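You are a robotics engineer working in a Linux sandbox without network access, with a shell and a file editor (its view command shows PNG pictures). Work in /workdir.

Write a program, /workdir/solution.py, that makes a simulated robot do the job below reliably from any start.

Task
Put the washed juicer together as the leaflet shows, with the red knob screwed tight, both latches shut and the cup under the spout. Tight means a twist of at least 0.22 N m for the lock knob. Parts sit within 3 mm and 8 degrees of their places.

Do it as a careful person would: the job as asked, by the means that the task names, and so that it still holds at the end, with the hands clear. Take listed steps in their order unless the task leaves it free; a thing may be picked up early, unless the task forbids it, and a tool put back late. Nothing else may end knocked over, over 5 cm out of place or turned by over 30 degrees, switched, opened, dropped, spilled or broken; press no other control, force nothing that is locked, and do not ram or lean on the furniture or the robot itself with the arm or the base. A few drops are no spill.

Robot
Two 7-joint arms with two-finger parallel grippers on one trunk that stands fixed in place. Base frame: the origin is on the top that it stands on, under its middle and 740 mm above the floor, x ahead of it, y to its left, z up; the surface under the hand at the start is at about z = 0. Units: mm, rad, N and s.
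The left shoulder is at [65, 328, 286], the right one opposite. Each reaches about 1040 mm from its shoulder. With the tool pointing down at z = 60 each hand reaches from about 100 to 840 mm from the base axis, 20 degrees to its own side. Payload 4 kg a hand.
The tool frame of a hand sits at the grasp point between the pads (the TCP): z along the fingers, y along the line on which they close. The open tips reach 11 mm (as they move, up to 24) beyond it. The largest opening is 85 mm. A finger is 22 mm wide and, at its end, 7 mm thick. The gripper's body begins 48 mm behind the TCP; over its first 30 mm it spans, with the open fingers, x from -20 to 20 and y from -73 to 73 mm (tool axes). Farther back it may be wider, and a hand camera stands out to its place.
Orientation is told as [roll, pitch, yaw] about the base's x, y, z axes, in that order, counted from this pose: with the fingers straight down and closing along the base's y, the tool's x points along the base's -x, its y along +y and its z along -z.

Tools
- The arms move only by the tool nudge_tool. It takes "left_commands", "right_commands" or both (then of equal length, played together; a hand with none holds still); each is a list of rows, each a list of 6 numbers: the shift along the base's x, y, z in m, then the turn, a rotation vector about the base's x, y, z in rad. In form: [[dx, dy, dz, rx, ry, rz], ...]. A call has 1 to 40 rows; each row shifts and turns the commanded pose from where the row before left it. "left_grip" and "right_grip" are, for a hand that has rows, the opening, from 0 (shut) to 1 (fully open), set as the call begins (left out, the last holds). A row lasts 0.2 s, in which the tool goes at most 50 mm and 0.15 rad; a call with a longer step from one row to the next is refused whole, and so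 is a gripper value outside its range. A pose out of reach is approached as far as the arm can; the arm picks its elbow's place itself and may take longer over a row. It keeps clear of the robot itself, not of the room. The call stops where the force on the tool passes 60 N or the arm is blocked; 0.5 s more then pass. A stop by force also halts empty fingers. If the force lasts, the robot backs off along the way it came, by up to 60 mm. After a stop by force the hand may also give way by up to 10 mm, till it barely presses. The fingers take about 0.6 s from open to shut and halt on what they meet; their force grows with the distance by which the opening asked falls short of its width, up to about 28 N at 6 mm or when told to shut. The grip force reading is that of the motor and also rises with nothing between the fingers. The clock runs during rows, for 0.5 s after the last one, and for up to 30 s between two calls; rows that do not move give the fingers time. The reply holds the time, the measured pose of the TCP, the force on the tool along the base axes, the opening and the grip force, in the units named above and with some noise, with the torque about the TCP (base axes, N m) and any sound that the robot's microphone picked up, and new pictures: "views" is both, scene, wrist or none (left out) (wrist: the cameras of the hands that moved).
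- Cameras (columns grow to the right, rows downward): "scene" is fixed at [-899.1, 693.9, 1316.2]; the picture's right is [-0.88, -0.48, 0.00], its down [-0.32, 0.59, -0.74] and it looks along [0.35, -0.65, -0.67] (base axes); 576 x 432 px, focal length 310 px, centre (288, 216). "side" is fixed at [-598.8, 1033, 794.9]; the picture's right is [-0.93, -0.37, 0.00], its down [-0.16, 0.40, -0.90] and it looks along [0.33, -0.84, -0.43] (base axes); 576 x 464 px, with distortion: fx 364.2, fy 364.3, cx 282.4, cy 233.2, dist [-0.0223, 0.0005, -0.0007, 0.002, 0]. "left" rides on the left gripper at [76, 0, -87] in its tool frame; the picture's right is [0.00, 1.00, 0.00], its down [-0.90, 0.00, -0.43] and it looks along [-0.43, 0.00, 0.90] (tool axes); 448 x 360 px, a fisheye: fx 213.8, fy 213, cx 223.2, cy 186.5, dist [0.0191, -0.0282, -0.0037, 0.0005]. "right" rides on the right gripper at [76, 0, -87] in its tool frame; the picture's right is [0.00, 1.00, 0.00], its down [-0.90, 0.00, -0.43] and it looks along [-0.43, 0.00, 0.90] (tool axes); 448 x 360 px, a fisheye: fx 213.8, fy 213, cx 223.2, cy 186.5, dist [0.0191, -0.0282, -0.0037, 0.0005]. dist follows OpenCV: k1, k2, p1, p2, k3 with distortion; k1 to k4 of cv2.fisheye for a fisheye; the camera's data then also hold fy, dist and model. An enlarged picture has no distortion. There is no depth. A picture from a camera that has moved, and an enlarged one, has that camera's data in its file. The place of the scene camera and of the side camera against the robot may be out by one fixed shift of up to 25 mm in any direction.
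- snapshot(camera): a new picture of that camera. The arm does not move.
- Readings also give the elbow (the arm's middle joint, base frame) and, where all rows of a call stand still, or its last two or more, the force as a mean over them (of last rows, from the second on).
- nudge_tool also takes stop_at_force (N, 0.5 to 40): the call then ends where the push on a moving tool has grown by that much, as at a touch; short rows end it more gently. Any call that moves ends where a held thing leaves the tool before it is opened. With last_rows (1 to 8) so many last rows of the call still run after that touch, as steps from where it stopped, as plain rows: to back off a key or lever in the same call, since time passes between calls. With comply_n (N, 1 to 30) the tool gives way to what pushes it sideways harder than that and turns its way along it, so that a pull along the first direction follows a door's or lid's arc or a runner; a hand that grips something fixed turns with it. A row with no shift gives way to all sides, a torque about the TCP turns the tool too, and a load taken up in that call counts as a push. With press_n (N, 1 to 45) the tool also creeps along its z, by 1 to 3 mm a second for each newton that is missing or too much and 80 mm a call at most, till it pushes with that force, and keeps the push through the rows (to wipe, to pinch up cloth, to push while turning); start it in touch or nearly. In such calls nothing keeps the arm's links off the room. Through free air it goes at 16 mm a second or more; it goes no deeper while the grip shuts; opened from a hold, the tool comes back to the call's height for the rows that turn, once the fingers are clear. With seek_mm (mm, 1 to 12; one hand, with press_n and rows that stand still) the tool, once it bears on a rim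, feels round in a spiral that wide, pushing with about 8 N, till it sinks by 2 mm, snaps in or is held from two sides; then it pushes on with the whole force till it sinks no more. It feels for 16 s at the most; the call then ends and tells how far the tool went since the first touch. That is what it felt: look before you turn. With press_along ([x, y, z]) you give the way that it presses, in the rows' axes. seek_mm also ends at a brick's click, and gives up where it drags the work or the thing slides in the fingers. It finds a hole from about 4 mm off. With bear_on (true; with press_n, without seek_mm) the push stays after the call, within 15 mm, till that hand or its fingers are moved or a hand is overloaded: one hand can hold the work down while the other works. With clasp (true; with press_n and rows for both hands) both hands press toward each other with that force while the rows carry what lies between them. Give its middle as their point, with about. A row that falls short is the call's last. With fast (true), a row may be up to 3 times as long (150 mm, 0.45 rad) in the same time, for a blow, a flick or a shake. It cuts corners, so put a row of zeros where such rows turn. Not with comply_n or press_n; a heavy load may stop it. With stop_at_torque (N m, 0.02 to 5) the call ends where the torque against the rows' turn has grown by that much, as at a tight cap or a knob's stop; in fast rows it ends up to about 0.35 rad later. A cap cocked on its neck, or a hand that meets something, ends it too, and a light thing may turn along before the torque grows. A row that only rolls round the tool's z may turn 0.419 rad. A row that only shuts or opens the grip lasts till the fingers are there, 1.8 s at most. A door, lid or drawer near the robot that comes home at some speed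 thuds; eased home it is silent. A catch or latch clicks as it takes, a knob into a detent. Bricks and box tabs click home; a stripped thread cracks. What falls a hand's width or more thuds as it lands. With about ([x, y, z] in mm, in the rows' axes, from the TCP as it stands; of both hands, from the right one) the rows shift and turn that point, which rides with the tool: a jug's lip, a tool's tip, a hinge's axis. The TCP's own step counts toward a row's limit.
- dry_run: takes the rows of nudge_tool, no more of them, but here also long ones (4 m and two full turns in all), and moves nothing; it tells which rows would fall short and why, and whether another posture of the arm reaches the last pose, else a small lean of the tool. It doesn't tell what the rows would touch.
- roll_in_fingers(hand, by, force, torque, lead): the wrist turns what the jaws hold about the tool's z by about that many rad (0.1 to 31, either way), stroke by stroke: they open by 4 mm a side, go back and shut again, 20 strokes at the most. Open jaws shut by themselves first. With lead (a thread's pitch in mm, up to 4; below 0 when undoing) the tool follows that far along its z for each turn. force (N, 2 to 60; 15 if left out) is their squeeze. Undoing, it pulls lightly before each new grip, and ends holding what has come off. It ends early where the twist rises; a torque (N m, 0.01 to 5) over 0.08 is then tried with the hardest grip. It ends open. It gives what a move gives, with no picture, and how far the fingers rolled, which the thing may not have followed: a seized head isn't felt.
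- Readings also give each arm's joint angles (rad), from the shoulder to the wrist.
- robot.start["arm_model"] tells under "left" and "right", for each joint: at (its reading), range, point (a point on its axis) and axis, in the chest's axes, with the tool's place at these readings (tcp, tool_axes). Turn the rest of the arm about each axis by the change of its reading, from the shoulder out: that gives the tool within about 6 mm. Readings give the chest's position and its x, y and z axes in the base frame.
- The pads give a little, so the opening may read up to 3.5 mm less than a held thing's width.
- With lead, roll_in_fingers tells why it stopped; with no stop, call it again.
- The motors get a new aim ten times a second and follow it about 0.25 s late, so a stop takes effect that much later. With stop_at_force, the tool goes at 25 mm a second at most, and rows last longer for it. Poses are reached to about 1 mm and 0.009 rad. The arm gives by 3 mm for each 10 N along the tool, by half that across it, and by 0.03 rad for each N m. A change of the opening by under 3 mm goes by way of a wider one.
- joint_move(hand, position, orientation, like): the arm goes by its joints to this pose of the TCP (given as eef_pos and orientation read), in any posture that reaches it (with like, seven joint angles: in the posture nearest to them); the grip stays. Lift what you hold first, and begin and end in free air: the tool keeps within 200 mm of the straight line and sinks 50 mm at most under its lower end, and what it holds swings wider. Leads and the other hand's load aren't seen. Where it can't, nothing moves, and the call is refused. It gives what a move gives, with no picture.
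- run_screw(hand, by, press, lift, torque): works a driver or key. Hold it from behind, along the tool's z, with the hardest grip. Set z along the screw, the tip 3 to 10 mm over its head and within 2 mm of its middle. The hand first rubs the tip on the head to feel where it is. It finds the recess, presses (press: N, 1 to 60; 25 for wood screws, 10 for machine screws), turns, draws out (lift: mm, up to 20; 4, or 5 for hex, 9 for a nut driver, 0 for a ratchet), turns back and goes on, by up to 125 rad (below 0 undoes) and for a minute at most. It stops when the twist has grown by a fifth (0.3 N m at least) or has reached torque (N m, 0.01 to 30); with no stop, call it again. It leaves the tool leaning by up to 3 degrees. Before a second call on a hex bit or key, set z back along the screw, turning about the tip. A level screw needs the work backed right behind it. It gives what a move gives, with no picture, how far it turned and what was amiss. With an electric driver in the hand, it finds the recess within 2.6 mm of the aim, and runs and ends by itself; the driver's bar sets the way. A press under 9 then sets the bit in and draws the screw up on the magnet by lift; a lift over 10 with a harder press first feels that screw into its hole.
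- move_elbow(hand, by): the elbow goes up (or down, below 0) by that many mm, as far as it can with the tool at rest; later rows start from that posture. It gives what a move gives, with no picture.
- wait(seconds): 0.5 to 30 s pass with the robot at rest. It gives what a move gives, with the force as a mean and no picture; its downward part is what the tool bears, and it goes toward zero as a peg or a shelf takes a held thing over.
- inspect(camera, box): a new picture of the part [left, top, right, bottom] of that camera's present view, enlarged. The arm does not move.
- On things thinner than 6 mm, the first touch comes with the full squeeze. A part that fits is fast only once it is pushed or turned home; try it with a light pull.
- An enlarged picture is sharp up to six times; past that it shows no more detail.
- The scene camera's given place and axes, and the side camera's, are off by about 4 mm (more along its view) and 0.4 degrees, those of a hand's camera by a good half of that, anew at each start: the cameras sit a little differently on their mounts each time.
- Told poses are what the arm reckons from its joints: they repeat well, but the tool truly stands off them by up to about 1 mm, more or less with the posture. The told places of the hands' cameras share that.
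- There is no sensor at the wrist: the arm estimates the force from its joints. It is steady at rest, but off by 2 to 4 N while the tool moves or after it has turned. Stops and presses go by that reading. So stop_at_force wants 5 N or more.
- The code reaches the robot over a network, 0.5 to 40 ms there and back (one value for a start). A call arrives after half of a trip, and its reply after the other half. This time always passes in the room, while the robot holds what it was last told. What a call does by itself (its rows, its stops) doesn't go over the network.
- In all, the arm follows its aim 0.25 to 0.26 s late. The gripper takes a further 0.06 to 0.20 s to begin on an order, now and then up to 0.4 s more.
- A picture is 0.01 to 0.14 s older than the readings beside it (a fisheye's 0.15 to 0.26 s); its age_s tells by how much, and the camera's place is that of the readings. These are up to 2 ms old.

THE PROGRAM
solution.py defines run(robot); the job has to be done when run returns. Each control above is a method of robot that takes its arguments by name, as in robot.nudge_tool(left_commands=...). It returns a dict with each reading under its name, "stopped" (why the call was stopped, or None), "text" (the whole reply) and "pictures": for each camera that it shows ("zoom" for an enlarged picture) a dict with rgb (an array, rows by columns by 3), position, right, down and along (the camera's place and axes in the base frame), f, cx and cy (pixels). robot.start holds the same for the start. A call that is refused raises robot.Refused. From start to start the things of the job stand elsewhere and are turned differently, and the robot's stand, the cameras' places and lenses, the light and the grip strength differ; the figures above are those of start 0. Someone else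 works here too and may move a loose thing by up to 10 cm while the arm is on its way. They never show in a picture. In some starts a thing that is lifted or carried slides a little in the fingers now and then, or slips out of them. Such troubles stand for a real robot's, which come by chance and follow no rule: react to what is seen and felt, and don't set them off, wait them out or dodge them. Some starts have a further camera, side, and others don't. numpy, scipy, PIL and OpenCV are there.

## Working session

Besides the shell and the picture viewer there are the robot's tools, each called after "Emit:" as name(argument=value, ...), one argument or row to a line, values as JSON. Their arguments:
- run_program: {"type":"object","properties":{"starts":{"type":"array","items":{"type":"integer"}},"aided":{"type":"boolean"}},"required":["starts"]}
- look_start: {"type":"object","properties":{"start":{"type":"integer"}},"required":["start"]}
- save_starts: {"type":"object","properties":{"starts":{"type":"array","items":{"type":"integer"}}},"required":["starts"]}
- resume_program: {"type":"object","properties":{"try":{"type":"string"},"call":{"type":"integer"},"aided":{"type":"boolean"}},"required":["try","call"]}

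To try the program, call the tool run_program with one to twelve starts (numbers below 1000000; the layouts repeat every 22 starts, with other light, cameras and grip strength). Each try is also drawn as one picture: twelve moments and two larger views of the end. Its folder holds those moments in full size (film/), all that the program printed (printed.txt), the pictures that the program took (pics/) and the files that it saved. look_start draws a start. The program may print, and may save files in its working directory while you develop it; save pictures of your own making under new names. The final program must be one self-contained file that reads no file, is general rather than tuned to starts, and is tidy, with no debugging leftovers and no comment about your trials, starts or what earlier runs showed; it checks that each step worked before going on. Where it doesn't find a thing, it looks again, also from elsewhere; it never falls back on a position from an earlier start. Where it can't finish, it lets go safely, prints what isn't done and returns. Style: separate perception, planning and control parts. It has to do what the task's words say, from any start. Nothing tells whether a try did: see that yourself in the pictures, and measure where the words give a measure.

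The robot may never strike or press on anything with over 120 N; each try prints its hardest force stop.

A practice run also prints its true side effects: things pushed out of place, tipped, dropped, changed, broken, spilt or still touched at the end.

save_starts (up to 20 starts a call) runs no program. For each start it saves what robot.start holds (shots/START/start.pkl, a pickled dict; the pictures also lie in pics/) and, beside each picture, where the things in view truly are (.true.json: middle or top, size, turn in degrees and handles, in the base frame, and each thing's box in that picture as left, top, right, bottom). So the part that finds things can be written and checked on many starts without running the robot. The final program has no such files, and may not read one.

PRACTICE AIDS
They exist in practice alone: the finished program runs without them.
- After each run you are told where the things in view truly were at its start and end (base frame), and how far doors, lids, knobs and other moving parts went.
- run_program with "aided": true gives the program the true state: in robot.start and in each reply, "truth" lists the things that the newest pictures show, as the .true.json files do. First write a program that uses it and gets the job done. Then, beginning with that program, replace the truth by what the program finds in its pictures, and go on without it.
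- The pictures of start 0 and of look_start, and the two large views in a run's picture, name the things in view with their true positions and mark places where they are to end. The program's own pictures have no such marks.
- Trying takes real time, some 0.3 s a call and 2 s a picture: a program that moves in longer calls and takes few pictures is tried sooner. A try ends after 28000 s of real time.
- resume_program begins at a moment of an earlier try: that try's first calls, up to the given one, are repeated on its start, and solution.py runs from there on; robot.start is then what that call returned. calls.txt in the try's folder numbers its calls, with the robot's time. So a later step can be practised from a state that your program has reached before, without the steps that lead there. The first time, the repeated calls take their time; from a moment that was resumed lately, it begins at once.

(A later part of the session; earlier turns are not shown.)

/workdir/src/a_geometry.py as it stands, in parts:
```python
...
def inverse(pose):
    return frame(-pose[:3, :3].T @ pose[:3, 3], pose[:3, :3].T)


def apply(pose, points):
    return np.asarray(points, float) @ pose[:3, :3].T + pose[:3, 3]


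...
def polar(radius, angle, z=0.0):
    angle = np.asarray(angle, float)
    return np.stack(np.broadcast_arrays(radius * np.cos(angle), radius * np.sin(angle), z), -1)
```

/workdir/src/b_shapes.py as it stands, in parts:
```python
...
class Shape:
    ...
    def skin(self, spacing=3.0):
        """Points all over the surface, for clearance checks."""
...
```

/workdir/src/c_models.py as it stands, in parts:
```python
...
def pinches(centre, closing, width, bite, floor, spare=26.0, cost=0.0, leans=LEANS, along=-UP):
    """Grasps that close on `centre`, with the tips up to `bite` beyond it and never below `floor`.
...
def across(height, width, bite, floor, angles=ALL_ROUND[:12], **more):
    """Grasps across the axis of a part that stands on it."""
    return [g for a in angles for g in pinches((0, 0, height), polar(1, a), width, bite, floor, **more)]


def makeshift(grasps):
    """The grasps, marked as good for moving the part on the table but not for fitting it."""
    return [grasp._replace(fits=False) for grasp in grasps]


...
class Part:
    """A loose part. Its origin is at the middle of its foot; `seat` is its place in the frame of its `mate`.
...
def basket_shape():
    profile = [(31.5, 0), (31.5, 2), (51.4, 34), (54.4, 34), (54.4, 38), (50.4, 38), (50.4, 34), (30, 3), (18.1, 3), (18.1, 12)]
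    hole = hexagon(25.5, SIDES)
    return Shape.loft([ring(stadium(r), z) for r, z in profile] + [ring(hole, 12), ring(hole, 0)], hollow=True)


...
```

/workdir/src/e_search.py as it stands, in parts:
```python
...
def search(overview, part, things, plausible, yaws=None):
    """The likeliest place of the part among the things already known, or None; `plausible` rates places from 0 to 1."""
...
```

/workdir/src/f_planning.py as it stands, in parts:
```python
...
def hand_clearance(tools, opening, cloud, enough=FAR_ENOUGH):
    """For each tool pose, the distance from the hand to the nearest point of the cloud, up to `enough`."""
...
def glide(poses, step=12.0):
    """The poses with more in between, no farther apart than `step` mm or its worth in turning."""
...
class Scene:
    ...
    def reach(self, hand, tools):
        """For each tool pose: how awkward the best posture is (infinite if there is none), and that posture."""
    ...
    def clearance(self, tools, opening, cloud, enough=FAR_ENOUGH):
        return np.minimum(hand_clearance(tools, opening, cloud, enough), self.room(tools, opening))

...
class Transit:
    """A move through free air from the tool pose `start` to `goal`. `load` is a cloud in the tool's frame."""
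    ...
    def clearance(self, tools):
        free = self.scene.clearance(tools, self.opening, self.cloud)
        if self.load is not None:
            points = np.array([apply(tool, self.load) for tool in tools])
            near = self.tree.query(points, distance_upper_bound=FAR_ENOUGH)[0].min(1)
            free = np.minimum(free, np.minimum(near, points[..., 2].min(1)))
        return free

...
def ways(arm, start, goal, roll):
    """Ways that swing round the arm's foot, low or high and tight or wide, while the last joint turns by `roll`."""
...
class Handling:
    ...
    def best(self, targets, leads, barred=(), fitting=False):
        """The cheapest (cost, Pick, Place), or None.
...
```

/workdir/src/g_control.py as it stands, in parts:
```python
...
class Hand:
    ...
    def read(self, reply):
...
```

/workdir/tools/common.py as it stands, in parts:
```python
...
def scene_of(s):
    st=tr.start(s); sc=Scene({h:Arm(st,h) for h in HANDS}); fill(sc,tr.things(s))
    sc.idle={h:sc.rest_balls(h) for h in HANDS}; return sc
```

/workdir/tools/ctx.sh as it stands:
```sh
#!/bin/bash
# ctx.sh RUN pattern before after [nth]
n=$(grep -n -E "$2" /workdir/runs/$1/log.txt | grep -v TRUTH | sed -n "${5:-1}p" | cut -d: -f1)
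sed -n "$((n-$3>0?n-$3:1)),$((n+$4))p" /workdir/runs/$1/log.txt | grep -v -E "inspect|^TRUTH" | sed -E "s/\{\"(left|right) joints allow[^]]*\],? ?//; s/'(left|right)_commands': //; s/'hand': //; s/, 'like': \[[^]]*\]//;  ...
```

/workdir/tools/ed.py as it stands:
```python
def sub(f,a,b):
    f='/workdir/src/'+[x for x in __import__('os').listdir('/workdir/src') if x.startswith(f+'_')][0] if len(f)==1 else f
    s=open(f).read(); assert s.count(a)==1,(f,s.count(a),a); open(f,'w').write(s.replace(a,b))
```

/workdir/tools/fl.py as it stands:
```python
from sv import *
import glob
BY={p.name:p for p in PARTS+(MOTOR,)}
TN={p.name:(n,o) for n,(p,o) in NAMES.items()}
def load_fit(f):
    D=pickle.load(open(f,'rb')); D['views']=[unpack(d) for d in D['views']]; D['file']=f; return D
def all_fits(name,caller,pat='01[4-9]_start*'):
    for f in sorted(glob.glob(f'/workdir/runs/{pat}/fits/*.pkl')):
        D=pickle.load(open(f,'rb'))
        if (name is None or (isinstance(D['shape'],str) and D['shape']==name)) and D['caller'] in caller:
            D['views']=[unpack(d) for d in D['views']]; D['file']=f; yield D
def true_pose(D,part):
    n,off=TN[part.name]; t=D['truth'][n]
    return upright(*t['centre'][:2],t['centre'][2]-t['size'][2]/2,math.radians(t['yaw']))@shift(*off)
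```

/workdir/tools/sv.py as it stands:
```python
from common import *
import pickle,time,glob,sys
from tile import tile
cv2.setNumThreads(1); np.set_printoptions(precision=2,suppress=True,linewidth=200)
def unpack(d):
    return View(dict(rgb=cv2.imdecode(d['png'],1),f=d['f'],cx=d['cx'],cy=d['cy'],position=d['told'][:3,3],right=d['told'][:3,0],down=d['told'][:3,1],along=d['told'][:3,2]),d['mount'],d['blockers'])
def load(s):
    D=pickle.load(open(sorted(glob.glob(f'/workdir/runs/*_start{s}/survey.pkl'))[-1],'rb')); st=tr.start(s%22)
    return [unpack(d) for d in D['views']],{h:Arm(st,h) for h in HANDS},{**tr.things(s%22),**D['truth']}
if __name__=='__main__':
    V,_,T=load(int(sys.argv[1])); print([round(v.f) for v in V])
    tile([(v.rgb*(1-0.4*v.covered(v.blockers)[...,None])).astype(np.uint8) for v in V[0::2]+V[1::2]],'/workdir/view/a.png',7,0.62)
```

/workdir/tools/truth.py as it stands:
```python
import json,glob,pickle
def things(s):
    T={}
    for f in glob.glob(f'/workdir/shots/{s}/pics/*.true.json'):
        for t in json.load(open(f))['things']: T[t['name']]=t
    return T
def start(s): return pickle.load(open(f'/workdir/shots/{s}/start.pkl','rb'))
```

```bash
cd /workdir; tools/ctx.sh 015_start25 "assembly motor unit #18" 16 14 | cut -c1-200; echo; tools/ctx.sh 015_start36 "aim 1.256" 16 0| cut -c1-200; grep -h "check pusher" runs/01[45]_start*/log.txt | cut -c1-200; grep -h "check cup" runs/01[45]_start*/log.txt | cut -c1-200
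```

```text
 . 102 t197.8 {'4rows sum[-0.39, 0.25, -57.89, -0.0, -0.0, -0.0]'} p[ 186. -514.7 116.8] F[-0.1 1.4 0.9] w82.8 q[-0.99 0.28 -0. 2.32 -0.01 0.72 -0.04] }
[103 t198 c71] sight cup #15 at[ 185.65 -513.96 0.21] s0.76 n559 err[-0.3 -0.9 0.21] yaw0.0 tilt0.1/0 age0
 . 104 t200.4 {'9rows sum[0.3, -0.39, -37.21, -0.0, -0.0, -0.0]', 'stop_at_force': 10} p[ 186. -514.9 79.2] F[-1.6 -1.5 0.5] w82.8 q[-0.99 0.39 0. 2.37 -0.02 0.56 -0.04] }
 . 105 t201.5 {'1rows sum[0.0, 0.0, 0.0, 0.0, 0.0, 0.0]', 'right_grip': 0.65} p[ 186. -514.8 79.1] F[-1.9 -1.8 0.3] w55.5 q[-0.99 0.39 0. 2.37 -0.02 0.56 -0.04] }
[105 t202 c71] shut 55.500 58
 . 106 t203.5 {'7rows sum[0.3, -0.29, 95.49, -0.0, -0.0, 0.01]'} p[ 185.9 -514.9 174.7] F[ 0. -0.6 -0.8] w55.5 q[-0.98 0.13 0.01 2.23 -0.01 0.95 -0.04] }
[107 t204 c72] load cup #16 at[ 185.1 -514.08 95.42] s0.79 n532 err[ 0.06 0.06 -0.58] yaw0.0 tilt0.2/0 age0 slid [-0.12 0.21 -0.09] [-0.03 -0.11 0.09] 55.500
 . 108 t210.2 joint_move {'right', 'position': [325.96, -272.95, 247.54], 'orientation': [-0.0, -0.17, 1.65]} p[ 326.5 -272.6 248.1] F[ 0.7 -1. -0.3] w55.5 q[-0.23 -0. -0.25 2.08 -0.19 1.08 -1.41] {}
 . 109 t212.4 joint_move {'right', 'position': [375.52, -163.9, 210.04], 'orientation': [-0.0, -0.17, 1.55]} p[ 375.6 -163.5 209.8] F[ 1.1 -1. -0.8] w55.5 q[ 0.32 0.19 -0.03 2.01 -0.2 0.89 -1.81] {}
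 . 110 t213.3 joint_move {'right', 'position': [375.52, -163.9, 197.54], 'orientation': [-0.0, -0.17, 1.55]} p[ 375.6 -163.8 197.6] F[ 1.1 -0.9 -0.4] w55.5 q[ 0.32 0.21 -0.03 2.03 -0.21 0.85 -1.8 ] {}
[111 t213 c74] load cup #17 at[ 375.93 -162.55 118.34] s0.77 n530 err[-0.17 -0.57 -0.66] yaw0.0 tilt0.1/0 age0 slid [ 0.06 -0.13 -0.14] [-0.18 -0.11 -0.51] 55.500
[113 t213 c76] assembly motor unit #18 at[ 379.22 -275.49 -0.16] s0.48 n994 err[ 1.16 -2.99 -0.17] yaw0.7 tilt0.0/0 age0
[113 t213 c76] mate motor unit #18 at[ 378.98 -275.48 -0.53] s0.49 n1219 err[ 0.8 -2.85 -0.5 ] yaw0.9 tilt0.0/0 age0
[113 t213 c76] aim 14.573 0.002
 . 114 t217.3 {'1rows sum[13.07, -6.38, -0.87, -0.0, 0.0, 0.0]'} p[ 389.1 -170.4 197.1] F[ 0.4 -0.2 -1.2] w55.5 q[ 0.29 0.23 -0.02 2. -0.21 0.87 -1.77] }
[115 t217 c77] load cup #19 at[ 388.85 -169.09 117.9 ] s0.79 n534 err[ 0.01 -0.12 -0.1 ] yaw0.0 tilt0.2/0 age0 slid [ 0.02 -0.07 -0.19] [-0.24 -0.19 -0.92] 55.500
[117 t217 c78] assembly motor unit #20 at[ 377.77 -272.43 0.24] s0.72 n1035 err[ 0.27 -0.59 0.15] yaw-0.4 tilt0.1/0 age0
[117 t217 c78] mate motor unit #20 at[ 377.73 -272.45 0.27] s0.79 n1189 err[ 0.29 -0.61 0.15] yaw-0.4 tilt0.1/0 age0
[117 t217 c78] aim 3.096 0.004
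 . 118 t221.1 {'5rows sum[0.57, 3.04, -99.83, -0.0, -0.0, 0.0]'} p[ 389. -166.7 96.5] F[-0.8 0.3 -1. ] w55.5 q[ 0.28 0.44 -0.05 2.14 -0.28 0.52 -1.68] }
 . 119 t221.8 {'1rows sum[0.67, -0.66, 0.77, -0.0, 0.0, -0.0]'} p[ 390.1 -167.9 98. ] F[-1.1 0.3 -1.8] w55.5 q[ 0.28 0.43 -0.05 2.14 -0.28 0.52 -1.67] }
 . 120 t222.6 {'1rows sum[-0.43, 0.54, -0.73, -0.0, 0.0, -0.0]'} p[ 389.2 -167. 96.7] F[-0.4 -0.1 -1.2] w55.5 q[ 0.28 0.43 -0.05 2.15 -0.29 0.52 -1.68] }
 . 121 t224.5 {'7rows sum[0.47, -0.36, -10.13, -0.0, 0.0, 0.01]', 'stop_at_force': 9} p[ 390.4 -167.4 86.8] F[ 0.4 0.3 -0.5] w55.5 q[ 0.28 0.46 -0.05 2.14 -0.29 0.5 -1.67] }

[82 t164 c62] sight cup #10 at[ 195.7 -140.07 0.19] s0.76 n558 err[ 0.66 -0.08 0.19] yaw0.0 tilt0.1/0 age0
 . 83 t166.8 {'9rows sum[0.56, 0.06, -37.83, 0.0, -0.0, -0.0]', 'stop_at_force': 10} p[ 197.1 -139.4 79.7] F[-1.5 2.4 0.4] w82.1 q[ 0.96 0.4 -0.01 2.34 0.04 0.58 0.04] }
 . 84 t167.6 {'1rows sum[-0.74, 0.46, -0.13, 0.0, 0.01, 0.0]', 'stop_at_force': 10} p[ 196.3 -139.2 79.7] F[ 0.2 -0.8 -0.2] w82.1 q[ 0.96 0.4 -0.01 2.34 0.04 0.58 0.04] }
 . 85 t168.7 {'1rows sum[0.0, 0.0, 0.0, 0.0, 0.0, 0.0]', 'right_grip': 0.65} p[ 196.4 -138.7 79.8] F[ 0.8 0.7 -0.7] w56.1 q[ 0.95 0.4 -0.02 2.33 0.03 0.58 0.05] }
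[85 t169 c62] shut 56.100 58
 . 86 t170.7 {'7rows sum[-0.04, -0.24, 94.77, 0.0, -0.0, 0.0]'} p[ 196.4 -139. 174.6] F[ 2.1 -1.8 -3.3] w56.1 q[ 0.93 0.15 -0.04 2.2 0.02 0.96 0.07] }
[87 t171 c63] load cup #11 at[ 195.82 -141.01 94.69] s0.77 n523 err[-0.25 -0.12 -0.31] yaw0.0 tilt0.2/0 age0 slid [-0.9 0.5 0.68] [-0.01 -0.01 0.58] 56.100
 . 88 t173.7 joint_move {'right', 'position': [256.64, -151.01, 198.29], 'orientation': [-0.0, -0.17, -2.02]} p[ 256.7 -151.3 198.8] F[-0.8 -0.8 -1.1] w56.1 q[0.81 0.17 0.01 2.08 0.06 1.06 0.3 ] {}
 . 89 t176.5 joint_move {'right', 'position': [417.64, -293.39, 198.29], 'orientation': [-0.0, -0.17, -1.8]} p[ 417.6 -293.9 198.2] F[-0.7 -1. -1.6] w56.1 q[0.26 0.3 0.04 1.89 0.17 1.03 1.02] {}
[90 t176 c65] load cup #12 at[ 417.39 -296.35 118.34] s0.71 n528 err[ 0.48 -0.37 -0.66] yaw0.0 tilt0.1/0 age0 slid [-1.03 0.56 0.67] [-0.05 0.03 0.58] 56.100
[92 t176 c66] assembly motor unit #13 at[ 415.62 -188.26 0.44] s0.82 n1091 err[ 0.58 -0.07 0.35] yaw0.1 tilt0.1/0 age0
[92 t176 c66] mate motor unit #13 at[ 415.66 -188.19 0.46] s0.84 n1233 err[ 0.61 -0.06 0.35] yaw0.1 tilt0.2/0 age0
[92 t176 c66] aim 1.256 0.002
[495 t1092 c206] check pusher #115 at[ 320.47 -248.3   163.54] s0.77 n836 err[ 0.6  -0.11  1.54] yaw0.0 tilt1.2/0 age0 [ 1.06 -0.85  2.02] 2.064 0.021
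[388 t797 c153] check pusher #93 at[ 379.17 -276.62  162.58] s0.78 n898 err[-0.13 -1.64  0.56] yaw0.0 tilt1.4/0 age0 [ 3.71 -0.45  1.41] 3.051 0.024
[407 t843 c159] check pusher #97 at[ 377.17 -274.16  162.57] s0.80 n918 err[ 0.75 -2.09  0.55] yaw0.0 tilt1.5/0 age0 [ 1.22 -0.87  1.45] 1.617 0.027
[440 t912 c173] check pusher #93 at[ 414.31 -279.73  162.1 ] s0.70 n855 err[-0.23  0.12  0.09] yaw0.0 tilt0.7/0 age0 [1.92 2.85 1.12] 3.084 0.013
[459 t942 c177] check pusher #97 at[ 412.25 -279.97  161.3 ] s0.87 n863 err[-0.62  0.79 -0.71] yaw0.0 tilt1.2/0 age0 [0.89 1.47 1.44] 1.648 0.021
[424 t844 c161] check pusher #96 at[ 415.33 -186.57  161.8 ] s0.77 n924 err[ 0.18  1.66 -0.2 ] yaw0.0 tilt1.0/0 age0 [-0.98  0.62  0.51] 0.650 0.018
[132 t191 c54] check cup #24 at[ 400.64 -261.      8.12] s0.77 n521 err[1.59 0.93 0.12] yaw0.0 tilt0.1/0 age0 [1.5  0.22 0.12] 1.428 0.002
[119 t155 c47] check cup #17 at[ 367.89 -411.75    8.1 ] s0.78 n734 err[-1.02  2.17  0.1 ] yaw0.0 tilt0.2/0 age0 [ 0.32 -1.18 -0.18] 1.332 0.003
[116 t222 c77] check cup #16 at[ 398.38 -261.62    7.32] s0.76 n533 err[ 0.3  -0.29 -0.69] yaw0.0 tilt1.0/0 age0 [1.3  1.43 0.41] 1.337 0.017
[110 t206 c83] check cup #17 at[ 319.7  -141.08    9.25] s0.65 n721 err[ 0.59 -1.12  1.25] yaw0.0 tilt0.2/0 age0 [-0.06 -0.87  0.31] 0.868 0.003
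[126 t228 c79] check cup #22 at[ 389.87 -168.38    9.02] s0.90 n497 err[-0.1  -1.78  1.02] yaw0.0 tilt0.9/0 age0 [ 1.18 -1.94  0.69] 1.804 0.015
[143 t262 c91] check cup #21 at[ 407.17 -388.38    8.2 ] s0.87 n708 err[-0.66  0.06  0.19] yaw0.0 tilt0.7/0 age0 [-1.05  0.33  0.01] 0.659 0.012
[114 t225 c76] check cup #16 at[ 483.81 -184.55    8.3 ] s0.85 n716 err[ 0.51 -0.44  0.3 ] yaw0.0 tilt0.5/0 age0 [-0.23  0.77  0.09] 0.963 0.008
[139 t249 c87] check cup #24 at[ 417.52 -294.87    8.38] s0.79 n582 err[-0.27 -0.06  0.38] yaw0.0 tilt0.4/0 age0 [0.54 0.89 0.15] 1.029 0.007
```

```bash
cd /workdir; cat > /tmp/t.py <<'E'
import sys; sys.path.insert(0,'/workdir/tools')
from fl import *
for n in range(11,19):
    D=load_fit(f'/workdir/runs/015_start25/fits/{n:03d}.pkl'); t=D['truth']['juicer motor unit']; print(n,t['centre'],t['yaw'],t['call'])
D=load_fit('/workdir/runs/015_start36/fits/013.pkl')
from scipy.spatial.transform import Rotation
tool,w=D['tools']['right']; print(tool,w)
M=D['things']['motor unit']; print(inverse(M)@tool)
for z in (198,150,130,110,104,98,88):
    T=tool.copy(); T[2,3]=z; T[1,3]+=1.2
    print(z,{n:round(hand_clearance(T[None],56,apply(p,s.skin(2.0)).astype(np.float32))[0],1) for n,s,p in (('motor',MOTOR.shape,M),('l1',LATCH,D['things']['latch 1']),('dr',DRAWER.shape,D['things']['pulp drawer']))})
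print({k:(v['centre'],v.get('yaw')) for k,v in D['truth'].items()})
E
python3 /tmp/t.py; tools/ctx.sh 015_start25 "check pulp" 8 8 | cut -c1-200; ls runs/015_start36/film
```

```text
11 [410.0, -242.0, 72.0] 89.0 86
12 [410.0, -242.0, 72.0] 89.0 97
13 [410.0, -242.0, 72.0] 89.0 97
14 [417.0, -248.0, 72.0] 84.0 101
15 [417.0, -248.0, 72.0] 84.0 103
16 [417.0, -248.0, 72.0] 84.0 107
17 [417.0, -248.0, 72.0] 84.0 111
18 [417.0, -248.0, 72.0] 84.0 113
[[   0.23    0.97   -0.05  417.6 ]
 [   0.96   -0.23   -0.17 -293.9 ]
 [  -0.17   -0.     -0.98  198.2 ]
 [   0.      0.      0.      1.  ]] 56.1
[[ -0.95   0.25   0.17 105.2 ]
 [  0.25   0.97  -0.05   0.14]
 [ -0.17  -0.01  -0.98 197.81]
 [  0.     0.     0.     1.  ]]
198 {'motor': np.float64(25.0), 'l1': np.float64(25.0), 'dr': np.float64(25.0)}
150 {'motor': np.float64(25.0), 'l1': np.float64(25.0), 'dr': np.float64(25.0)}
130 {'motor': np.float64(18.0), 'l1': np.float64(20.1), 'dr': np.float64(25.0)}
110 {'motor': np.float64(13.8), 'l1': np.float64(15.3), 'dr': np.float64(25.0)}
104 {'motor': np.float64(12.8), 'l1': np.float64(13.9), 'dr': np.float64(25.0)}
98 {'motor': np.float64(11.8), 'l1': np.float64(13.3), 'dr': np.float64(25.0)}
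88 {'motor': np.float64(5.5), 'l1': np.float64(13.4), 'dr': np.float64(25.0)}
{'juicer motor unit': ([379.0, -217.0, 72.0], -89.0), 'pulp drawer': ([289.0, -192.0, 49.0], -89.0), 'juice bowl': ([350.0, -475.0, 23.0], -87.0), 'seal collar': ([122.0, 121.0, 8.0], -79.0), 'drive coupling': ([90.0, -56.0, 8.0], 88.0), 'mesh basket': ([584.0, -4.0, 19.0], -108.0), 'juicer cover': ([401.0, 208.0, 40.0], -73.0), 'feed dish': ([359.0, 4.0, 15.0], -94.0), 'food pusher': ([217.0, 287.0, 43.0], 88.0), 'spout tip': ([248.0, 71.0, 13.0], 1.0), 'tasting cup': ([417.0, -296.0, 159.0], -67.0), 'lock knob': ([212.0, -347.0, 11.0], -69.0), 'left lid latch': ([345.0, -73.0, 106.0], None), 'right lid latch': ([349.0, -306.0, 106.0], None), 'juicer leaflet': ([647.0, -327.0, 133.0], -90.0), 'crank': ([249.0, 394.0, 13.0], -90.0), 'thumb nut': ([195.0, 653.0, 8.0], -90.0), 'bridge bar': ([195.0, 743.0, 8.0], 0.0), 'cane trough': ([395.0, 450.0, 12.0], -90.0)}
 . 92 t182.9 {'5rows sum[0.0, 0.0, 0.0, 0.0, 0.0, 0.0]', 'press_n': 8, 'press_along': [-1.0, 0.02, -0.0]} p[ 515.8 -272.4 95.7] F[ 8.8 0.8 -2.8] w3.2 q[ 0.12 0.61 0. 1.77 -0.01 0.76 1.44] }
[92 t183 c67] pressed pulp drawer #11 at[ 485.95 -271.92 12.95] s0.00 n0 err[-0.5 -1.26 -0.9 ] yaw-0.3 tilt0.7/0 age0 [-0.63 -0.01 4.37] [ 8.8 0.8 -2.8] 
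 . 93 t184.5 {'1rows sum[0.0, 0.0, 0.0, 0.0, 0.0, 0.0]', 'right_grip': 0.22} p[ 515.9 -272.4 95.5] F[-1.2 0.6 -0.9] w18.8 q[ 0.12 0.61 0. 1.77 -0.01 0.76 1.44] }
 . 94 t185.8 {'4rows sum[0.0, 0.0, 25.0, 0.0, 0.0, 0.0]'} p[ 511.4 -272.2 119.4] F[ 0.2 0.2 -1.6] w18.8 q[ 0.12 0.57 -0. 1.74 -0.01 0.84 1.43] }
 . 95 t186.9 {'3rows sum[0.0, 0.0, 45.0, 0.0, 0.0, 0.0]'} p[ 511. -272.7 164.2] F[-1.2 0. -0.6] w18.8 q[ 0.11 0.5 -0.01 1.69 -0. 0.96 1.43] }
[97 t187 c68] assembly motor unit #12 at[ 372.52 -269.41 0.22] s0.73 n1443 err[-0.16 -0.32 0.15] yaw-0.4 tilt0.1/0 age0
[97 t187 c69] check pulp drawer #13 at[ 485.64 -271.63 9.57] s0.77 n871 err[-0.63 -0.88 -0.35] yaw-0.2 tilt0.4/0 age0 [ 0.48 -0.52 -0.09] 0.589 0.007
[97 t187 c70] plan cup Pick(hand='right', grasp=np.int64(46), opening=82, lift=array([ 0., 0., 95.])) [-0.09 0.15 -0.98] 58 [[ 0.25 -0.06 110. ]] 74 True
 . 98 t194.7 joint_move {'right', 'position': [186.4, -515.11, 174.38], 'orientation': [0.0, -0.17, 2.09]} p[ 186.3 -515. 174.9] F[-0.4 -0.2 0.6] w18.8 q[-0.93 0.13 0.07 2.23 -0.02 0.96 -0.03] {}
 . 99 t196.0 {'1rows sum[0.0, 0.0, 0.0, 0.0, 0.0, 0.0]', 'right_grip': 0.96} p[ 186.4 -515. 174.9] F[-0.3 0. 0.8] w82.8 q[-0.93 0.13 0.07 2.23 -0.02 0.96 -0.03] }
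[100 t196 c70] revisit lock knob #13 at[ 343.88 -441.21 0. ] s0.78 n74 err[-0.12 -1.21 0. ] yaw0.0 tilt0.0/0 age0
[101 t196 c70] sight cup #14 at[ 185.36 -513.62 -0.37] s0.76 n497 err[-0.55 -0.61 -0.37] yaw0.0 tilt0.1/0 age0
 . 102 t197.8 {'4rows sum[-0.39, 0.25, -57.89, -0.0, -0.0, -0.0]'} p[ 186. -514.7 116.8] F[-0.1 1.4 0.9] w82.8 q[-0.99 0.28 -0. 2.32 -0.01 0.72 -0.04] }
00_0s.png
01_36s.png
02_97s.png
03_124s.png
04_163s.png
05_219s.png
06_273s.png
07_337s.png
08_420s.png
09_491s.png
10_724s.png
11_855s.png
```

```bash
cd /workdir; W=330 tools/ctx.sh 011_start19 "left the tool" 6 2; grep -h "left the tool" runs/01*/log.txt | grep -o "'stopped.*" | cut -c1-300; grep -h TRUTH runs/015_start33/log.txt | python3 -c "
import sys,json
print(json.loads(sys.stdin.read()[6:])['food pusher'])"; grep -h " load " runs/01[45]_start*/log.txt | grep -v " s0\.[012]" | python3 -c "
import sys,re,numpy as np
for l in sys.stdin:
    m=re.search(r'load (.*?) #.* slid \[(.*?)\] \[(.*?)\]',l); a=np.array(m[2].split(),float); b=np.array(m[3].split(),float)
    if np.linalg.norm(a)>4.5 or np.abs(b).max()>5: print(m[1],a,b)" | uniq | head -40
```

```text
[84 t106 c17] sight bowl #19 at[ 413.91 -576.03 0.58] s0.82 n402 err[1.38 0.93 0.12] yaw0.5 tilt0.0/0 age0
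 . 85 t106.6 {'1rows sum[1.18, 0.71, 1.39, 0.01, 0.0, 0.0]'} p[ 357. -570.2 66.4] F[-0.5 0.3 2.3] w27.1 q[-0.84 0.56 -0.22 2.04 0.21 0.56 -1.19] }
 . 86 t108.9 {'9rows sum[-0.12, -0.29, -36.41, -0.0, -0.0, 0.0]', 'stop_at_force': 10} p[ 356.8 -570. 29.8] F[ 0.5 -0.6 1.3] w27.1 q[-0.81 0.65 -0.17 2.07 0.24 0.44 -1.21] }
 . 87 t110.0 {'1rows sum[0.0, 0.0, 0.0, 0.0, 0.0, 0.0]', 'right_grip': 0.0} p[ 356.7 -569.8 29.8] F[-0.2 1.9 -0.4] w3.7 q[-0.81 0.65 -0.17 2.07 0.24 0.44 -1.21] }
[87 t110 c17] shut 3.700 3
 . 88 t112.4 {'7rows sum[0.18, -0.69, 90.19, -0.0, 0.0, 0.0]'} p[ 356.7 -571. 120.5] F[-1. -0.1 1.6] w0.0 q[-0.85 0.45 -0.23 2. 0.16 0.71 -1.14] {'stopped': 'stopped in row 7 (right hand): the held thing left the tool; the commanded pose is now the measured one', "right joints allow a turn about the tool's z of": [3.316, -5.236]
[89 t112 c17] load bowl #20 at[ 413.88 -576.24 96.36] s0.28 n523 err[ 2.14 1.94 95.66] yaw0.1 tilt0.3/0 age0
'stopped': 'stopped in row 7 (right hand): the held thing left the tool; the commanded pose is now the measured one', "right joints allow a turn about the tool's z of": [3.316, -5.236], 'stopped in row 7 (right hand)': 'the held thing left the tool; the commanded pose is now the measured one'}
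'stopped': 'stopped (right hand): the held thing left the tool; the commanded pose is now the measured one', 'heard': 'thud', 'stopped (right hand)': 'the held thing left the tool; the commanded pose is now the measured one'}
'stopped': 'stopped in row 3 (right hand): the held thing left the tool; the commanded pose is now the measured one', "right joints allow a turn about the tool's z of": [5.411, -3.142], 'stopped in row 3 (right hand)': 'the held thing left the tool; the commanded pose is now the measured one'}
{'name': 'food pusher', 'centre': [183.0, 50.0, 28.0], 'size': [58.0, 58.0, 86.0], 'yaw': -106.0, 'tilt': 82, 'foot_top_z': [-19.0, 74.0], 'call': 473}
lock knob [-0.38  0.73 -0.2 ] [ 0.67 -0.42 -8.26]
lock knob [-0.22  0.95  0.02] [ 0.76 -0.39 -8.43]
lock knob [-0.19  0.74 -0.01] [ 0.62 -0.38 -8.32]
lock knob [-0.17  1.03 -0.5 ] [ 1.01 -0.6  -8.7 ]
lock knob [-0.24  0.72 -1.23] [ 1.02 -2.11 -8.88]
spout tip [ 3.9   0.8  -1.39] [ 2.04 -7.4   0.99]
spout tip [ 4.56  0.56 -1.57] [ 2.49 -8.54  1.29]
spout tip [ 3.84  0.57 -1.46] [ 2.47 -7.17  1.49]
lock knob [-0.23 -0.2  -4.93] [-0.08 -2.57  1.13]
lock knob [-0.48  0.47 -5.04] [-0.08 -3.44  1.36]
lock knob [0.59 0.46 0.01] [ 0.12 -2.46  7.78]
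bowl [ 1.66  0.15 -1.04] [ 0.05 -0.3  -5.1 ]
pusher [-3.55 -0.49  3.09] [0.04 7.55 0.69]
pusher [-1.62 -0.7  -0.05] [0.92 5.14 0.57]
cup [ 0.06 -0.15  0.23] [-2.12 -0.38  7.54]
cup [-0.34  0.18 -0.36] [-2.42  0.39  6.9 ]
cup [ 4.89 -0.39 -0.4 ] [-0.8   7.19 -0.18]
cup [10.19 -0.36  2.46] [-1.32 13.52 -0.05]
cup [20.84 -0.41 13.38] [-1.36 17.3  -0.1 ]
cup [27.47 -0.54 10.93] [-1.84 23.55 -0.43]
seal collar [4.41 0.16 1.13] [ -0.56 -11.36  -2.9 ]
seal collar [4.37 0.16 0.84] [ -0.53 -11.36  -3.19]
```

```bash
cd /workdir; cat tools/p3.py; grep -E "plan |MISHAP|NO WAY" runs/015_start30/log.txt | cut -c1-190 | tail -9; grep -h " shut " runs/01[45]_start*/log.txt | awk '{k=$NF; v=$(NF-1); if(!(k in lo)||v<lo[k])lo[k]=v; if(v>hi[k])hi[k]=v; n[k]++} END{for(k in lo) print k, lo[k], hi[k], n[k]}' | sort -n
```

```text
from common import *
import time
def trip(sc,h,a,qa,b,opening,load=None,onward=()):
    last=sc.posture_before(h,[b,*onward])
    if last is None: return 'X',qa
    t=Transit(sc,h,a,b,opening,load); way=t.way(qa,last); out=''
    if way is None: return 'NOWAY',last
    here=(a,qa)
    while way:
        for c in range(len(way),0,-1):
            if t.runs_straight(here,way[c-1]): out+='j'; break
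        else: out+='R'; c=min(3,len(way))
        here=way[c-1]; way=way[c:]
    return out,last
for s in eval(sys.argv[1]):
    sc=scene_of(s); M=sc.pose(MOTOR); out=[]; t0=time.time(); at={h:(sc.rest_pose(h),sc.reach(h,sc.rest_pose(h))[1][0]) for h in HANDS}
    for p in PARTS:
        for k in range(3):
            b=plan_step(sc,p)
            if b is None: out.append(p.name.upper()+'--'); sc.put(p,sc.seats(p)[0]); break
            pk,pl,home=b; g=p.grasps[pk.grasp]; h=pk.hand
            if h!=sc.busy: r=sc.rest_pose(sc.busy); at[sc.busy]=(r,sc.reach(sc.busy,r)[1][0]); sc.busy=h
            a=shift(*pk.lift)@sc.pose(p)@g.tool; z=shift(*pl.lead[0])@pl.target@g.tool
            w0,q=trip(sc,h,*at[h],a,pk.opening,None,[sc.pose(p)@g.tool])
            sc.take(p); w1,q=trip(sc,h,a,q,z,g.width,apply(inverse(g.tool),p.shape.skin(8.)),[pl.target@g.tool]); at[h]=(shift(z=70)@pl.target@g.tool,q)
            sc.put(p,pl.target)
            out.append(f"{p.name.split()[-1][:3]} {h[0]}{round(math.degrees(math.acos(-g.tool[2,2])))}"+('' if home else '>')+f' {w0}/{w1}')
            if home: break
        if p is COVER:
            for sd in(1,-1): sc.things[f'latch {sd}']=(LATCH,M@latch_pose(sd,0))
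    print(s,'; '.join(out),'|',round(time.time()-t0),flush=True)
[257 t455 c121] plan basket Pick(hand='left', grasp=np.int64(190), opening=28, lift=array([ 0.,  0., 95.])) [ 0.14 -0.53 -0.83] 4 [[ 0.1  -0.17 42.  ]] 20 True
[282 t492 c128] plan lock knob Pick(hand='left', grasp=np.int64(180), opening=52, lift=array([33.59, 33.59, 82.27])) [-0.35 -0.35 -0.87] 28 [array([ 0.,  0., 70.])] 44 False
[282 t492 c128] NO WAY; swinging
[284 t497 c128] MISHAP the left hand finds no way
[299 t517 c130] plan lock knob Pick(hand='right', grasp=np.int64(52), opening=52, lift=array([ 12.29, -45.88,  82.27])) [-0.13  0.48 -0.87] 28 [array([ 0.,  0., 70.])] 44 False
[318 t549 c134] plan lock knob Pick(hand='right', grasp=np.int64(1), opening=52, lift=array([ 0.,  0., 95.])) [ 0.  0. -1.] 28 [[-0.05  0.1  42.  ]] 44 True
[344 t755 c143] plan cover Pick(hand='right', grasp=np.int64(0), opening=82.2, lift=array([ 0.,  0., 95.])) [ 0.  0. -1.] 58.200 [[ 0.03 -0.04 42.  ]] 74.200 True
[389 t843 c157] plan feed dish Pick(hand='right', grasp=np.int64(322), opening=26.6, lift=array([ 0.,  0., 95.])) [-0.19  0.05 -0.98] 2.600 [[-0.01  0.   34.  ]] 18.600 True
[412 t870 c164] plan pusher Pick(hand='right', grasp=np.int64(190), opening=52, lift=array([ 0.,  0., 95.])) [-0.09 -0.15 -0.98] 28 [[ 0.24 -0.1  85.  ]] 44 True
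2.500 2.700 3.000 11
2.600 3.600 4.100 5
3 3.200 3.700 8
4 5.500 6.000 6
24 23.900 24.100 4
24.200 0.000 24.100 9
25 24.800 25.300 8
28 27.100 28.100 30
33 32.900 32.900 1
36.200 35.500 36.000 2
56 55.100 56.100 8
58 55.500 56.400 11
58.200 58.000 58.100 5
```

```bash
cd /workdir; cp -r src /tmp/src_015; cat > /tmp/e.py <<'E'
import sys; sys.path.insert(0,'/workdir/tools')
from ed import sub
sub('c','''pinches((0, -49, 47.5), (1, 0, 0), 24, 8, 20, leans''','''pinches((0, -51, 47.5), (1, 0, 0), 24, 7, 20, leans''')
sub('c','across(72, 58, 12, 50)','across(72, 55.4, 12, 50)')
sub('c','squeeze=2.5','squeeze=2.8')
sub('c','''BASKET = Part("basket", basket_shape(), across(8, 36.2, 4, 4.5, spare=6, leans=LEANS[:5])
              + [g for a in ALL_ROUND for g in pinches(polar(50.5, a, 32), polar(1, a, -0.66), 4, 11, 10, cost=2,
                                                       along=-polar(0.66, a, 1), leans=LEANS[:5])],''',
'''BASKET = Part("basket", basket_shape(), across(8, 36.2, 4, 4.5, spare=5.5, leans=LEANS[:5], cost=-2)
              + makeshift(g for a in ALL_ROUND for g in pinches(polar(50.5, a, 32), polar(1, a, -0.66), 5, 16, 8, cost=4,
                                                                along=-polar(0.66, a, 1), leans=LEANS[:5])),''')
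sub('h','max(opening or 0, hand.width)','hand.width')
E
python3 /tmp/e.py; sed -i 's/w0,q=trip(sc,h,\*at\[h\],a,pk.opening,/w0,q=trip(sc,h,*at[h],a,40,/' tools/p3.py; export OMP_NUM_THREADS=1 OPENBLAS_NUM_THREADS=1; (timeout 560 python3 tools/p3.py "range(0,22,2)" > /tmp/a.txt &  timeout 560 python3 tools/p3.py "range(1,22,2)" > /tmp/b.txt; wait); sort -n /tmp/a.txt /tmp/b.txt | cut -c1-330
```

```text
0 dra r20 j/jj; cup l10 jj/jj; bow r0 j/jj; tip r0 jj/jj; col r10 jj/jj; cou r10 jj/jj; bas r0 j/jj; kno r20> jj/jj; kno r0 j/jj; cov r10 j/j; dis r11 jj/jj; pus r0 j/jj | 31
1 dra r30 j/jjj; cup l20 jjj/NOWAY; bow r20 j/jjjj; tip r0 jj/j; col r10 j/jj; cou l10 jj/jj; bas l0 jj/jj; kno r20> j/jjj; kno r0 j/jj; cov r0 j/j; dis r11 j/jj; pus r20 j/jj | 29
2 dra r20> j/jjj; dra l0 jj/jj; cup l20 j/jj; bow r0 j/jj; tip r10 jj/jjj; col r10 jj/jj; cou r10 jj/jj; bas r0 j/jj; kno r0 jj/jj; cov r0 j/jj; dis r11 jj/jj; pus r10 j/jj | 22
3 dra r20> j/jjjj; dra r0 j/jjj; cup r10 jj/jjj; bow r0 jjjj/jj; tip r10 jj/j; col r10 j/jj; cou r10 jj/jj; bas r0 jj/jjj; kno r0 jj/jj; cov r0 j/jj; dis r11 j/jj; pus r10 j/jj | 19
4 dra r20> j/jjj; dra l0 jj/jj; cup l20 jj/jj; bow r0 j/jj; tip r0 jj/jj; col r10 jj/jj; cou r10 jjj/jj; bas r0 j/jj; kno r42> jj/jjj; kno r0 j/jj; cov r10 j/j; dis r11 jj/jj; pus r10 j/jj | 29
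5 dra r0 jj/jjj; cup l10 jjj/jj; bow l10 jj/jj; tip r10 jj/jj; col l10 j/jj; cou l10 jj/jj; bas l0 j/jj; kno l0 jj/jj; cov l0 j/jj; dis l11 jj/jj; pus r10 jj/jj | 21
6 dra r30 j/jj; cup r42 j/jj; bow r0 jj/jj; tip r0 jj/jj; col r10 jj/jj; cou l20 jj/jj; bas l20 j/jj; kno r30> j/jjj; kno r0 j/jj; cov r0 j/jj; dis r11 jj/jj; pus r0 j/jj | 23
7 dra r30 j/jjj; cup l0 jj/j; bow r0 j/jj; tip l0 jj/jj; col r0 jj/jj; cou r10 jj/jj; bas r0 jj/jj; kno l20> jj/jj; kno l0 j/jj; cov l10 j/jj; dis l11 jj/jjj; pus r0 jj/jj | 22
8 dra r20> j/jjj; dra r20 j/jjj; cup r20 j/jjj; bow r0 j/jj; tip r0 jj/jjj; col l10 jjj/jj; cou l42 jjj/jjjj; bas l10 jj/jj; kno l30> jj/jjj; kno r0 jjj/jj; cov r0 j/jj; dis r11 jj/jj; pus r10 jj/jj | 32
9 dra r42 j/jjjj; cup r10 jjj/j; bow r10 j/jj; tip r0 jj/jj; col r10 jj/jjj; cou r10 jj/jj; bas r0 j/jj; kno r20> jj/jjj; kno r0 j/jj; cov r0 j/jj; dis l11 jjj/jj; pus r10 jj/jj | 21
10 dra r20> j/jjj; dra l0 jj/jjj; cup l10 j/jj; bow r0 j/jj; tip l20 jjj/jj; col r0 jj/jj; cou l10 jjj/jjRjj; bas l0 j/jj; kno l10> jj/jjjj; kno l0 j/jj; cov l0 j/jj; dis l11 jj/jj; pus r10 jj/jj | 23
11 dra r20 j/j; cup l10 jj/jjj; bow r10 j/jj; tip r10 jj/jj; col r0 j/jj; cou r20 jj/jj; bas r0 jj/jj; kno l0 jj/jj; cov l0 j/jj; dis l11 jj/jjj; pus l20 NOWAY/NOWAY | 20
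12 dra l20 jjj/jj; cup l10 jj/j; bow r0 j/jj; tip r10 jj/jj; col r10 jj/jj; cou l10 jjj/jj; bas l10 jj/jRj; kno l10> jjj/j; kno r0 jj/jj; cov r10 j/jj; dis r11 jj/jj; pus r0 j/jj | 19
13 dra r42 j/jj; cup l10 jj/jjj; bow l10 jj/jj; tip l20> jj/NOWAY; tip l0 j/j; col l10 jj/jj; cou r20 jjj/jj; bas r0 j/jj; kno l0 jjj/jj; cov l0 j/jj; dis l11 jj/jjj; pus l20 j/jj | 39
14 dra r20 j/jj; cup r10 j/jj; bow r10 jj/jj; tip r0 jj/jj; col r0 jj/jj; cou l10 jj/jj; bas l0 j/jj; kno l0 jj/jj; cov l0 j/jj; dis l11 jj/jj; pus r10 jj/jj | 17
15 dra r30 j/jj; cup r20 jj/jjj; bow r0 jj/jj; tip l20> jj/jjjR; tip r0 jj/jj; col l10 jj/jj; cou l30 jj/jj; bas l10 jj/jj; kno r30> j/jjj; kno r0 j/jj; cov r0 j/jj; dis r11 jj/jj; pus r0 j/jj | 22
16 dra r20 j/jj; cup r10 j/jj; bow r0 j/jj; tip l20> jj/j; tip r0 jj/jjj; col l20 jj/jj; cou l30 jj/jj; bas r0 jj/jj; kno r20> jj/jjj; kno r0 j/jj; cov r0 j/jj; dis r11 jRj/jj; pus r0 j/jj | 15
17 dra r20> j/jjjj; dra r10 j/jjj; cup r10 jj/jj; bow r0 j/jjj; tip r0 jj/jj; col r10 jj/jj; cou l10 jj/jj; bas l0 j/jj; kno l0 jj/jjjj; cov l0 j/jj; dis l11 jj/jj; pus r0 jjj/jj | 14
18 dra r20 j/jj; cup l10 jj/NOWAY; bow r10 j/jj; tip r10 jj/jjj; col r10 j/jj; cou l10 jj/jjj; bas l10 jj/jj; kno l20> jj/j; kno r0 jj/jj; cov r0 j/j; dis r11 jj/jj; pus r0 j/jj | 14
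19 dra r30 j/jj; cup r42 j/jj; bow r0 jj/jj; tip r10 jj/jj; col l10 jj/jj; cou l10 jj/jjj; bas l10 jj/jj; kno r0 j/jj; cov r0 j/jj; dis r11 jj/jj; pus r0 j/jj | 10
20 dra r0 j/jjj; cup r10 jj/j; bow r0 j/jj; tip r20 jj/j; col r10 jj/jj; cou l42 jj/jj; bas r0 jj/jj; kno r20> jj/jj; kno r0 j/jj; cov r0 j/jj; dis r11 jj/jj; pus r30 jj/jj | 12
21 dra r0 j/jjj; cup r0 j/jj; bow r10 j/jj; tip l10> jj/j; tip r0 jj/jj; col r30 jj/jjj; cou r10 jj/jj; bas r10 jj/Rj; kno r0 jj/jj; cov r0 j/jj; dis r11 jj/jjj; pus r20 j/jj | 14
```

```bash
cd /workdir; cat > /tmp/t.py <<'E'
import sys; sys.path.insert(0,'/workdir/tools')
src=open('/workdir/tools/p3.py').read().replace("if way is None: return 'NOWAY',last","""if way is None:
        import pickle,collections
        C=collections.Counter()
        for tools in ways(t.arm,a,b,last[6]-qa[6]):
            cost,P=sc.reach(h,tools[1:]); cost[-1],P[-1]=0,last; u=np.flatnonzero(np.isfinite(cost))
            if not(len(u)==len(cost)-u[0] and u[0]<=3): C['reach']+=1
            elif np.abs(np.diff(P[u,6])).max(initial=0)>=2: C['roll']+=1
            else: C['free']+=1
        print(h,np.round(a[:3,3]),np.round(a[:3,2],2),np.round(qa,2),'->',np.round(b[:3,3]),np.round(b[:3,2],2),np.round(last,2),dict(C),t.at_ends)
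        pickle.dump((s,h,a,qa,b,last,opening,load,{n:p for n,(_,p) in sc.things.items()}),open(f'/tmp/noway{s}_{int(load is None)}.pkl','wb'))
        return 'NOWAY',last""").replace("print(s,'; '","0 and print(s,'; '")
exec(src)
E
export OMP_NUM_THREADS=1 OPENBLAS_NUM_THREADS=1; (timeout 300 python3 /tmp/t.py "[1,11]" & timeout 300 python3 /tmp/t.py "[13,18]"; wait)
```

```text
left [ 179. -408.  169.] [-0.22 -0.26 -0.94] [ 1.29  1.08 -0.    0.56 -0.3   1.31  1.05] -> [ 319. -143.  198.] [-0.01  0.34 -0.94] [ 1.3   0.92  0.42  0.88 -0.15  1.69 -2.57] {'free': 49, 'reach': 61} [18.59464455 25.        ]
left [ 402. -114.  312.] [-0.08 -0.18 -0.98] [ 0.81  0.57  0.    1.2  -0.19  1.31 -0.33] -> [-44. 102. 178.] [ 0.34  0.04 -0.94] [ 2.29  0.24 -0.    2.13  0.27  1.05  0.57] {'reach': 92, 'free': 18} [25. 25.]
left [-44. 102. 178.] [ 0.34  0.04 -0.94] [ 2.29  0.24 -0.    2.13  0.27  1.05  0.57] -> [ 379. -165.  335.] [ 0.34 -0.06 -0.94] [ 1.15  0.52 -0.    1.13  0.3   1.3   2.12] {'reach': 97, 'free': 13} [25. 25.]
left [ 217. -192.  123.] [-0.04  0.34 -0.94] [1.31 0.99 0.   0.91 0.05 1.59 0.15] -> [465.  30.  98.] [-0.24  0.25 -0.94] [ 0.67  0.92 -0.    1.16  0.05  1.41  0.12] {'free': 71, 'reach': 39} [15.50009346 20.39513779]
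left [ 118. -224.  173.] [-0.14 -0.1  -0.98] [ 1.38  0.65 -0.    1.4  -0.19  1.04 -1.88] -> [ 254. -324.  198.] [ 0.16 -0.07 -0.98] [ 1.35  0.93 -0.    0.75  0.15  1.36  2.15] {'reach': 72, 'free': 38} [17.207798    9.78050518]
```

```bash
cd /workdir; cat > /tmp/t2.py <<'E'
import sys; sys.path.insert(0,'/workdir/tools')
from common import *
import pickle,glob
np.set_printoptions(precision=0,suppress=True,linewidth=250)
BY={p.name:p for p in PARTS+(MOTOR,)}
def setup(f):
    s,h,a,qa,b,last,opening,load,P=pickle.load(open(f,'rb')); sc=scene_of(s)
    sc.things={n:(sc.things[n][0],p) for n,p in P.items()}
    return sc,h,a,qa,b,last,Transit(sc,h,a,b,opening,load)
if __name__=='__main__':
  for f in sorted(glob.glob('/tmp/noway*.pkl')):
    sc,h,a,qa,b,last,t=setup(f); best=[]
    for tools in ways(t.arm,a,b,last[6]-qa[6]):
        cost,P=sc.reach(h,tools[1:]); cost[-1],P[-1]=0,last; u=np.flatnonzero(np.isfinite(cost))
        if (len(u)==len(cost)-u[0] and u[0]<=3):
            g=glide(tools,22); fe=np.linalg.norm(g[:,None,:3,3]-t.ends[:,:3,3],axis=-1); need=np.minimum((t.at_ends+.15*fe).min(1),22)-2
            c=t.clearance(g); k=(c-need).argmin(); best.append(((c-need)[k],k,len(g),c[k],g[k,:3,3],g[:,2,3].max(),sc.clearance(g[k:k+1],t.opening,t.cloud)))
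    best.sort(key=lambda x:-x[0]); print(f); [print('  ',x) for x in best[:2]]
E
timeout 500 python3 /tmp/t2.py
```

```text
/tmp/noway11_0.pkl
   (np.float64(-16.867496728897095), np.int64(24), 46, np.float64(3.1325032711029053), array([108.,  54., 435.]), np.float64(435.23436598854954), array([3.]))
   (np.float64(-16.921829223632812), np.int64(19), 41, np.float64(3.0781707763671875), array([108.,  54., 385.]), np.float64(385.23436598854954), array([3.]))
/tmp/noway11_1.pkl
   (np.float64(-1.5111122131347656), np.int64(26), 48, np.float64(18.488887786865234), array([ 72., 119., 238.]), np.float64(311.5285232731204), array([18.]))
   (np.float64(-1.5375900268554688), np.int64(26), 48, np.float64(18.46240997314453), array([ 72., 119., 312.]), np.float64(311.5285232731204), array([18.]))
/tmp/noway13_0.pkl
   (np.float64(-1.90032958984375), np.int64(3), 29, np.float64(17.224763870239258), array([ 217., -192.,  161.]), np.float64(223.33459496821243), array([17.]))
   (np.float64(-1.90032958984375), np.int64(3), 29, np.float64(17.224763870239258), array([ 217., -192.,  161.]), np.float64(223.33459496821243), array([17.]))
/tmp/noway18_0.pkl
   (np.float64(-2.9672298431396484), np.int64(4), 75, np.float64(17.03277015686035), array([ 118., -224.,  238.]), np.float64(367.9394850973647), array([17.]))
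   (np.float64(-2.9672298431396484), np.int64(4), 75, np.float64(17.03277015686035), array([ 118., -224.,  238.]), np.float64(367.9394850973647), array([17.]))
/tmp/noway1_0.pkl
   (np.float64(-1.8068351745605469), np.int64(4), 61, np.float64(18.193164825439453), array([ 193., -392.,  178.]), np.float64(247.5757685050849), array([18.]))
   (np.float64(-2.2209548950195312), np.int64(4), 61, np.float64(17.77904510498047), array([ 193., -392.,  183.]), np.float64(297.5757685050849), array([18.]))
```

```bash
cd /workdir; python3 --version; W=600 tools/ctx.sh 015_start36 "roll_in" 3 8 | cut -c1-520; cat > solution.py <<'E'
import numpy as np
S=[0.0]*6
def run(robot):
    print(robot.start['text'][:900])
    def show(tag,r): print(tag,r['right_orientation'],r['right_ft_torque'],r['right_width'],r['right_grip_force'],r['stopped'],r.get('heard'))
    show('open',robot.nudge_tool(right_commands=[S]*3))
    show('shut',robot.nudge_tool(right_commands=[S],right_grip=0))
    show('still',robot.nudge_tool(right_commands=[S]*3))
    for k in range(10):
        r=robot.nudge_tool(right_commands=[[0,0,0,0,0,-0.012],S,S,S]); show(k,r)
        if abs(r['right_ft_torque'][2])>0.45: break
    show('open',robot.nudge_tool(right_commands=[S]*4,right_grip=0.5))
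E
```

```text
Python 3.13.15
[323 t512 c131] in lock knob #71 at[ 414.55 -188.29 136.14] s0.00 n0 err[-0.43 0.67 -1.86] yaw0.0 tilt0.2/0 age0 [-0.48 -0.02 -1.24] [0.4 0.1 2.1] 
 . 324 t513.4 {'5rows sum[0.0, 0.0, 0.0, 0.0, 0.0, 0.0]', 'press_n': 5, 'press_along': [-0.0, -0.0, -1.0]} p[ 414.8 -189. 163.5] F[-0.1 -0.9 4.2] w27.5 q[ 0.96 0.88 -0.02 0.95 0.02 1.31 -0.21] }
[324 t513 c131] pressed lock knob #71 at[ 414.63 -188.29 136.14] s0.00 n0 err[-0.38 0.67 -1.87] yaw0.0 tilt0.2/0 age0 [-0.48 -0.02 -1.24] [-0.1 -0.9 4.2] 
 . 325 t575.7 roll_in_fingers {'left', 'by': 31, 'force': 15, 'torque': 0.32, 'lead': 1.25} p[ 414.5 -188.1 161.3] F[ 2.2 -3.9 2.6] w41.1 q[ 0.69 0.99 -0.75 0.93 0.6 1.4 2.82] {'fingers rolled': 15.882, 'strokes': 6}
[325 t576 c131] rolled [ 414.5 -188.1 161.3]
 . 326 t647.5 roll_in_fingers {'left', 'by': 31, 'force': 15, 'torque': 0.32, 'lead': 1.25} p[ 414.7 -189.2 158.6] F[ 1.5 -1.4 0. ] w41.1 q[ 0.71 0.99 -0.73 0.94 0.61 1.4 2.81] {'fingers rolled': 15.708, 'strokes': 6}
[326 t648 c131] rolled [ 414.7 -189.2 158.6]
 . 327 t686.6 roll_in_fingers {'left', 'by': 31, 'force': 15, 'torque': 0.32, 'lead': 1.25} p[ 414.4 -188.9 156.5] F[ 0.7 -2.2 1.3] w41.1 q[ 0.77 0.94 -0.52 0.96 0.43 1.33 1.8 ] {'stopped': 'the twist at the wrist rose to the torque asked for', 'fingers rolled': 5.603, 'strokes': 4}
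[327 t687 c131] rolled the twist at the wrist rose to the torque asked for [ 414.4 -188.9 156.5]
 . 328 t687.8 {'1rows sum[0.0, 0.0, 0.0, 0.0, 0.0, 0.0]', 'left_grip': 0.52} p[ 414.4 -188.9 156.4] F[ 1.1 -2.2 1.9] w44.4 q[ 0.77 0.94 -0.52 0.96 0.43 1.33 1.8 ] }
 . 329 t689.1 {'4rows sum[0.0, 0.0, 25.0, 0.0, 0.0, 0.0]'} p[ 414.4 -189.2 182. ] F[ 1.2 -1.6 1.9] w44.4 q[ 0.77 0.92 -0.53 0.91 0.42 1.39 1.81] }
 . 330 t690.3 {'3rows sum[0.0, 0.0, 45.0, 0.0, 0.0, 0.0]'} p[ 414.2 -189. 226.5] F[ 1.9 -2.5 -0.4] w44.4 q[ 0.79 0.9 -0.53 0.81 0.41 1.51 1.84] }
```

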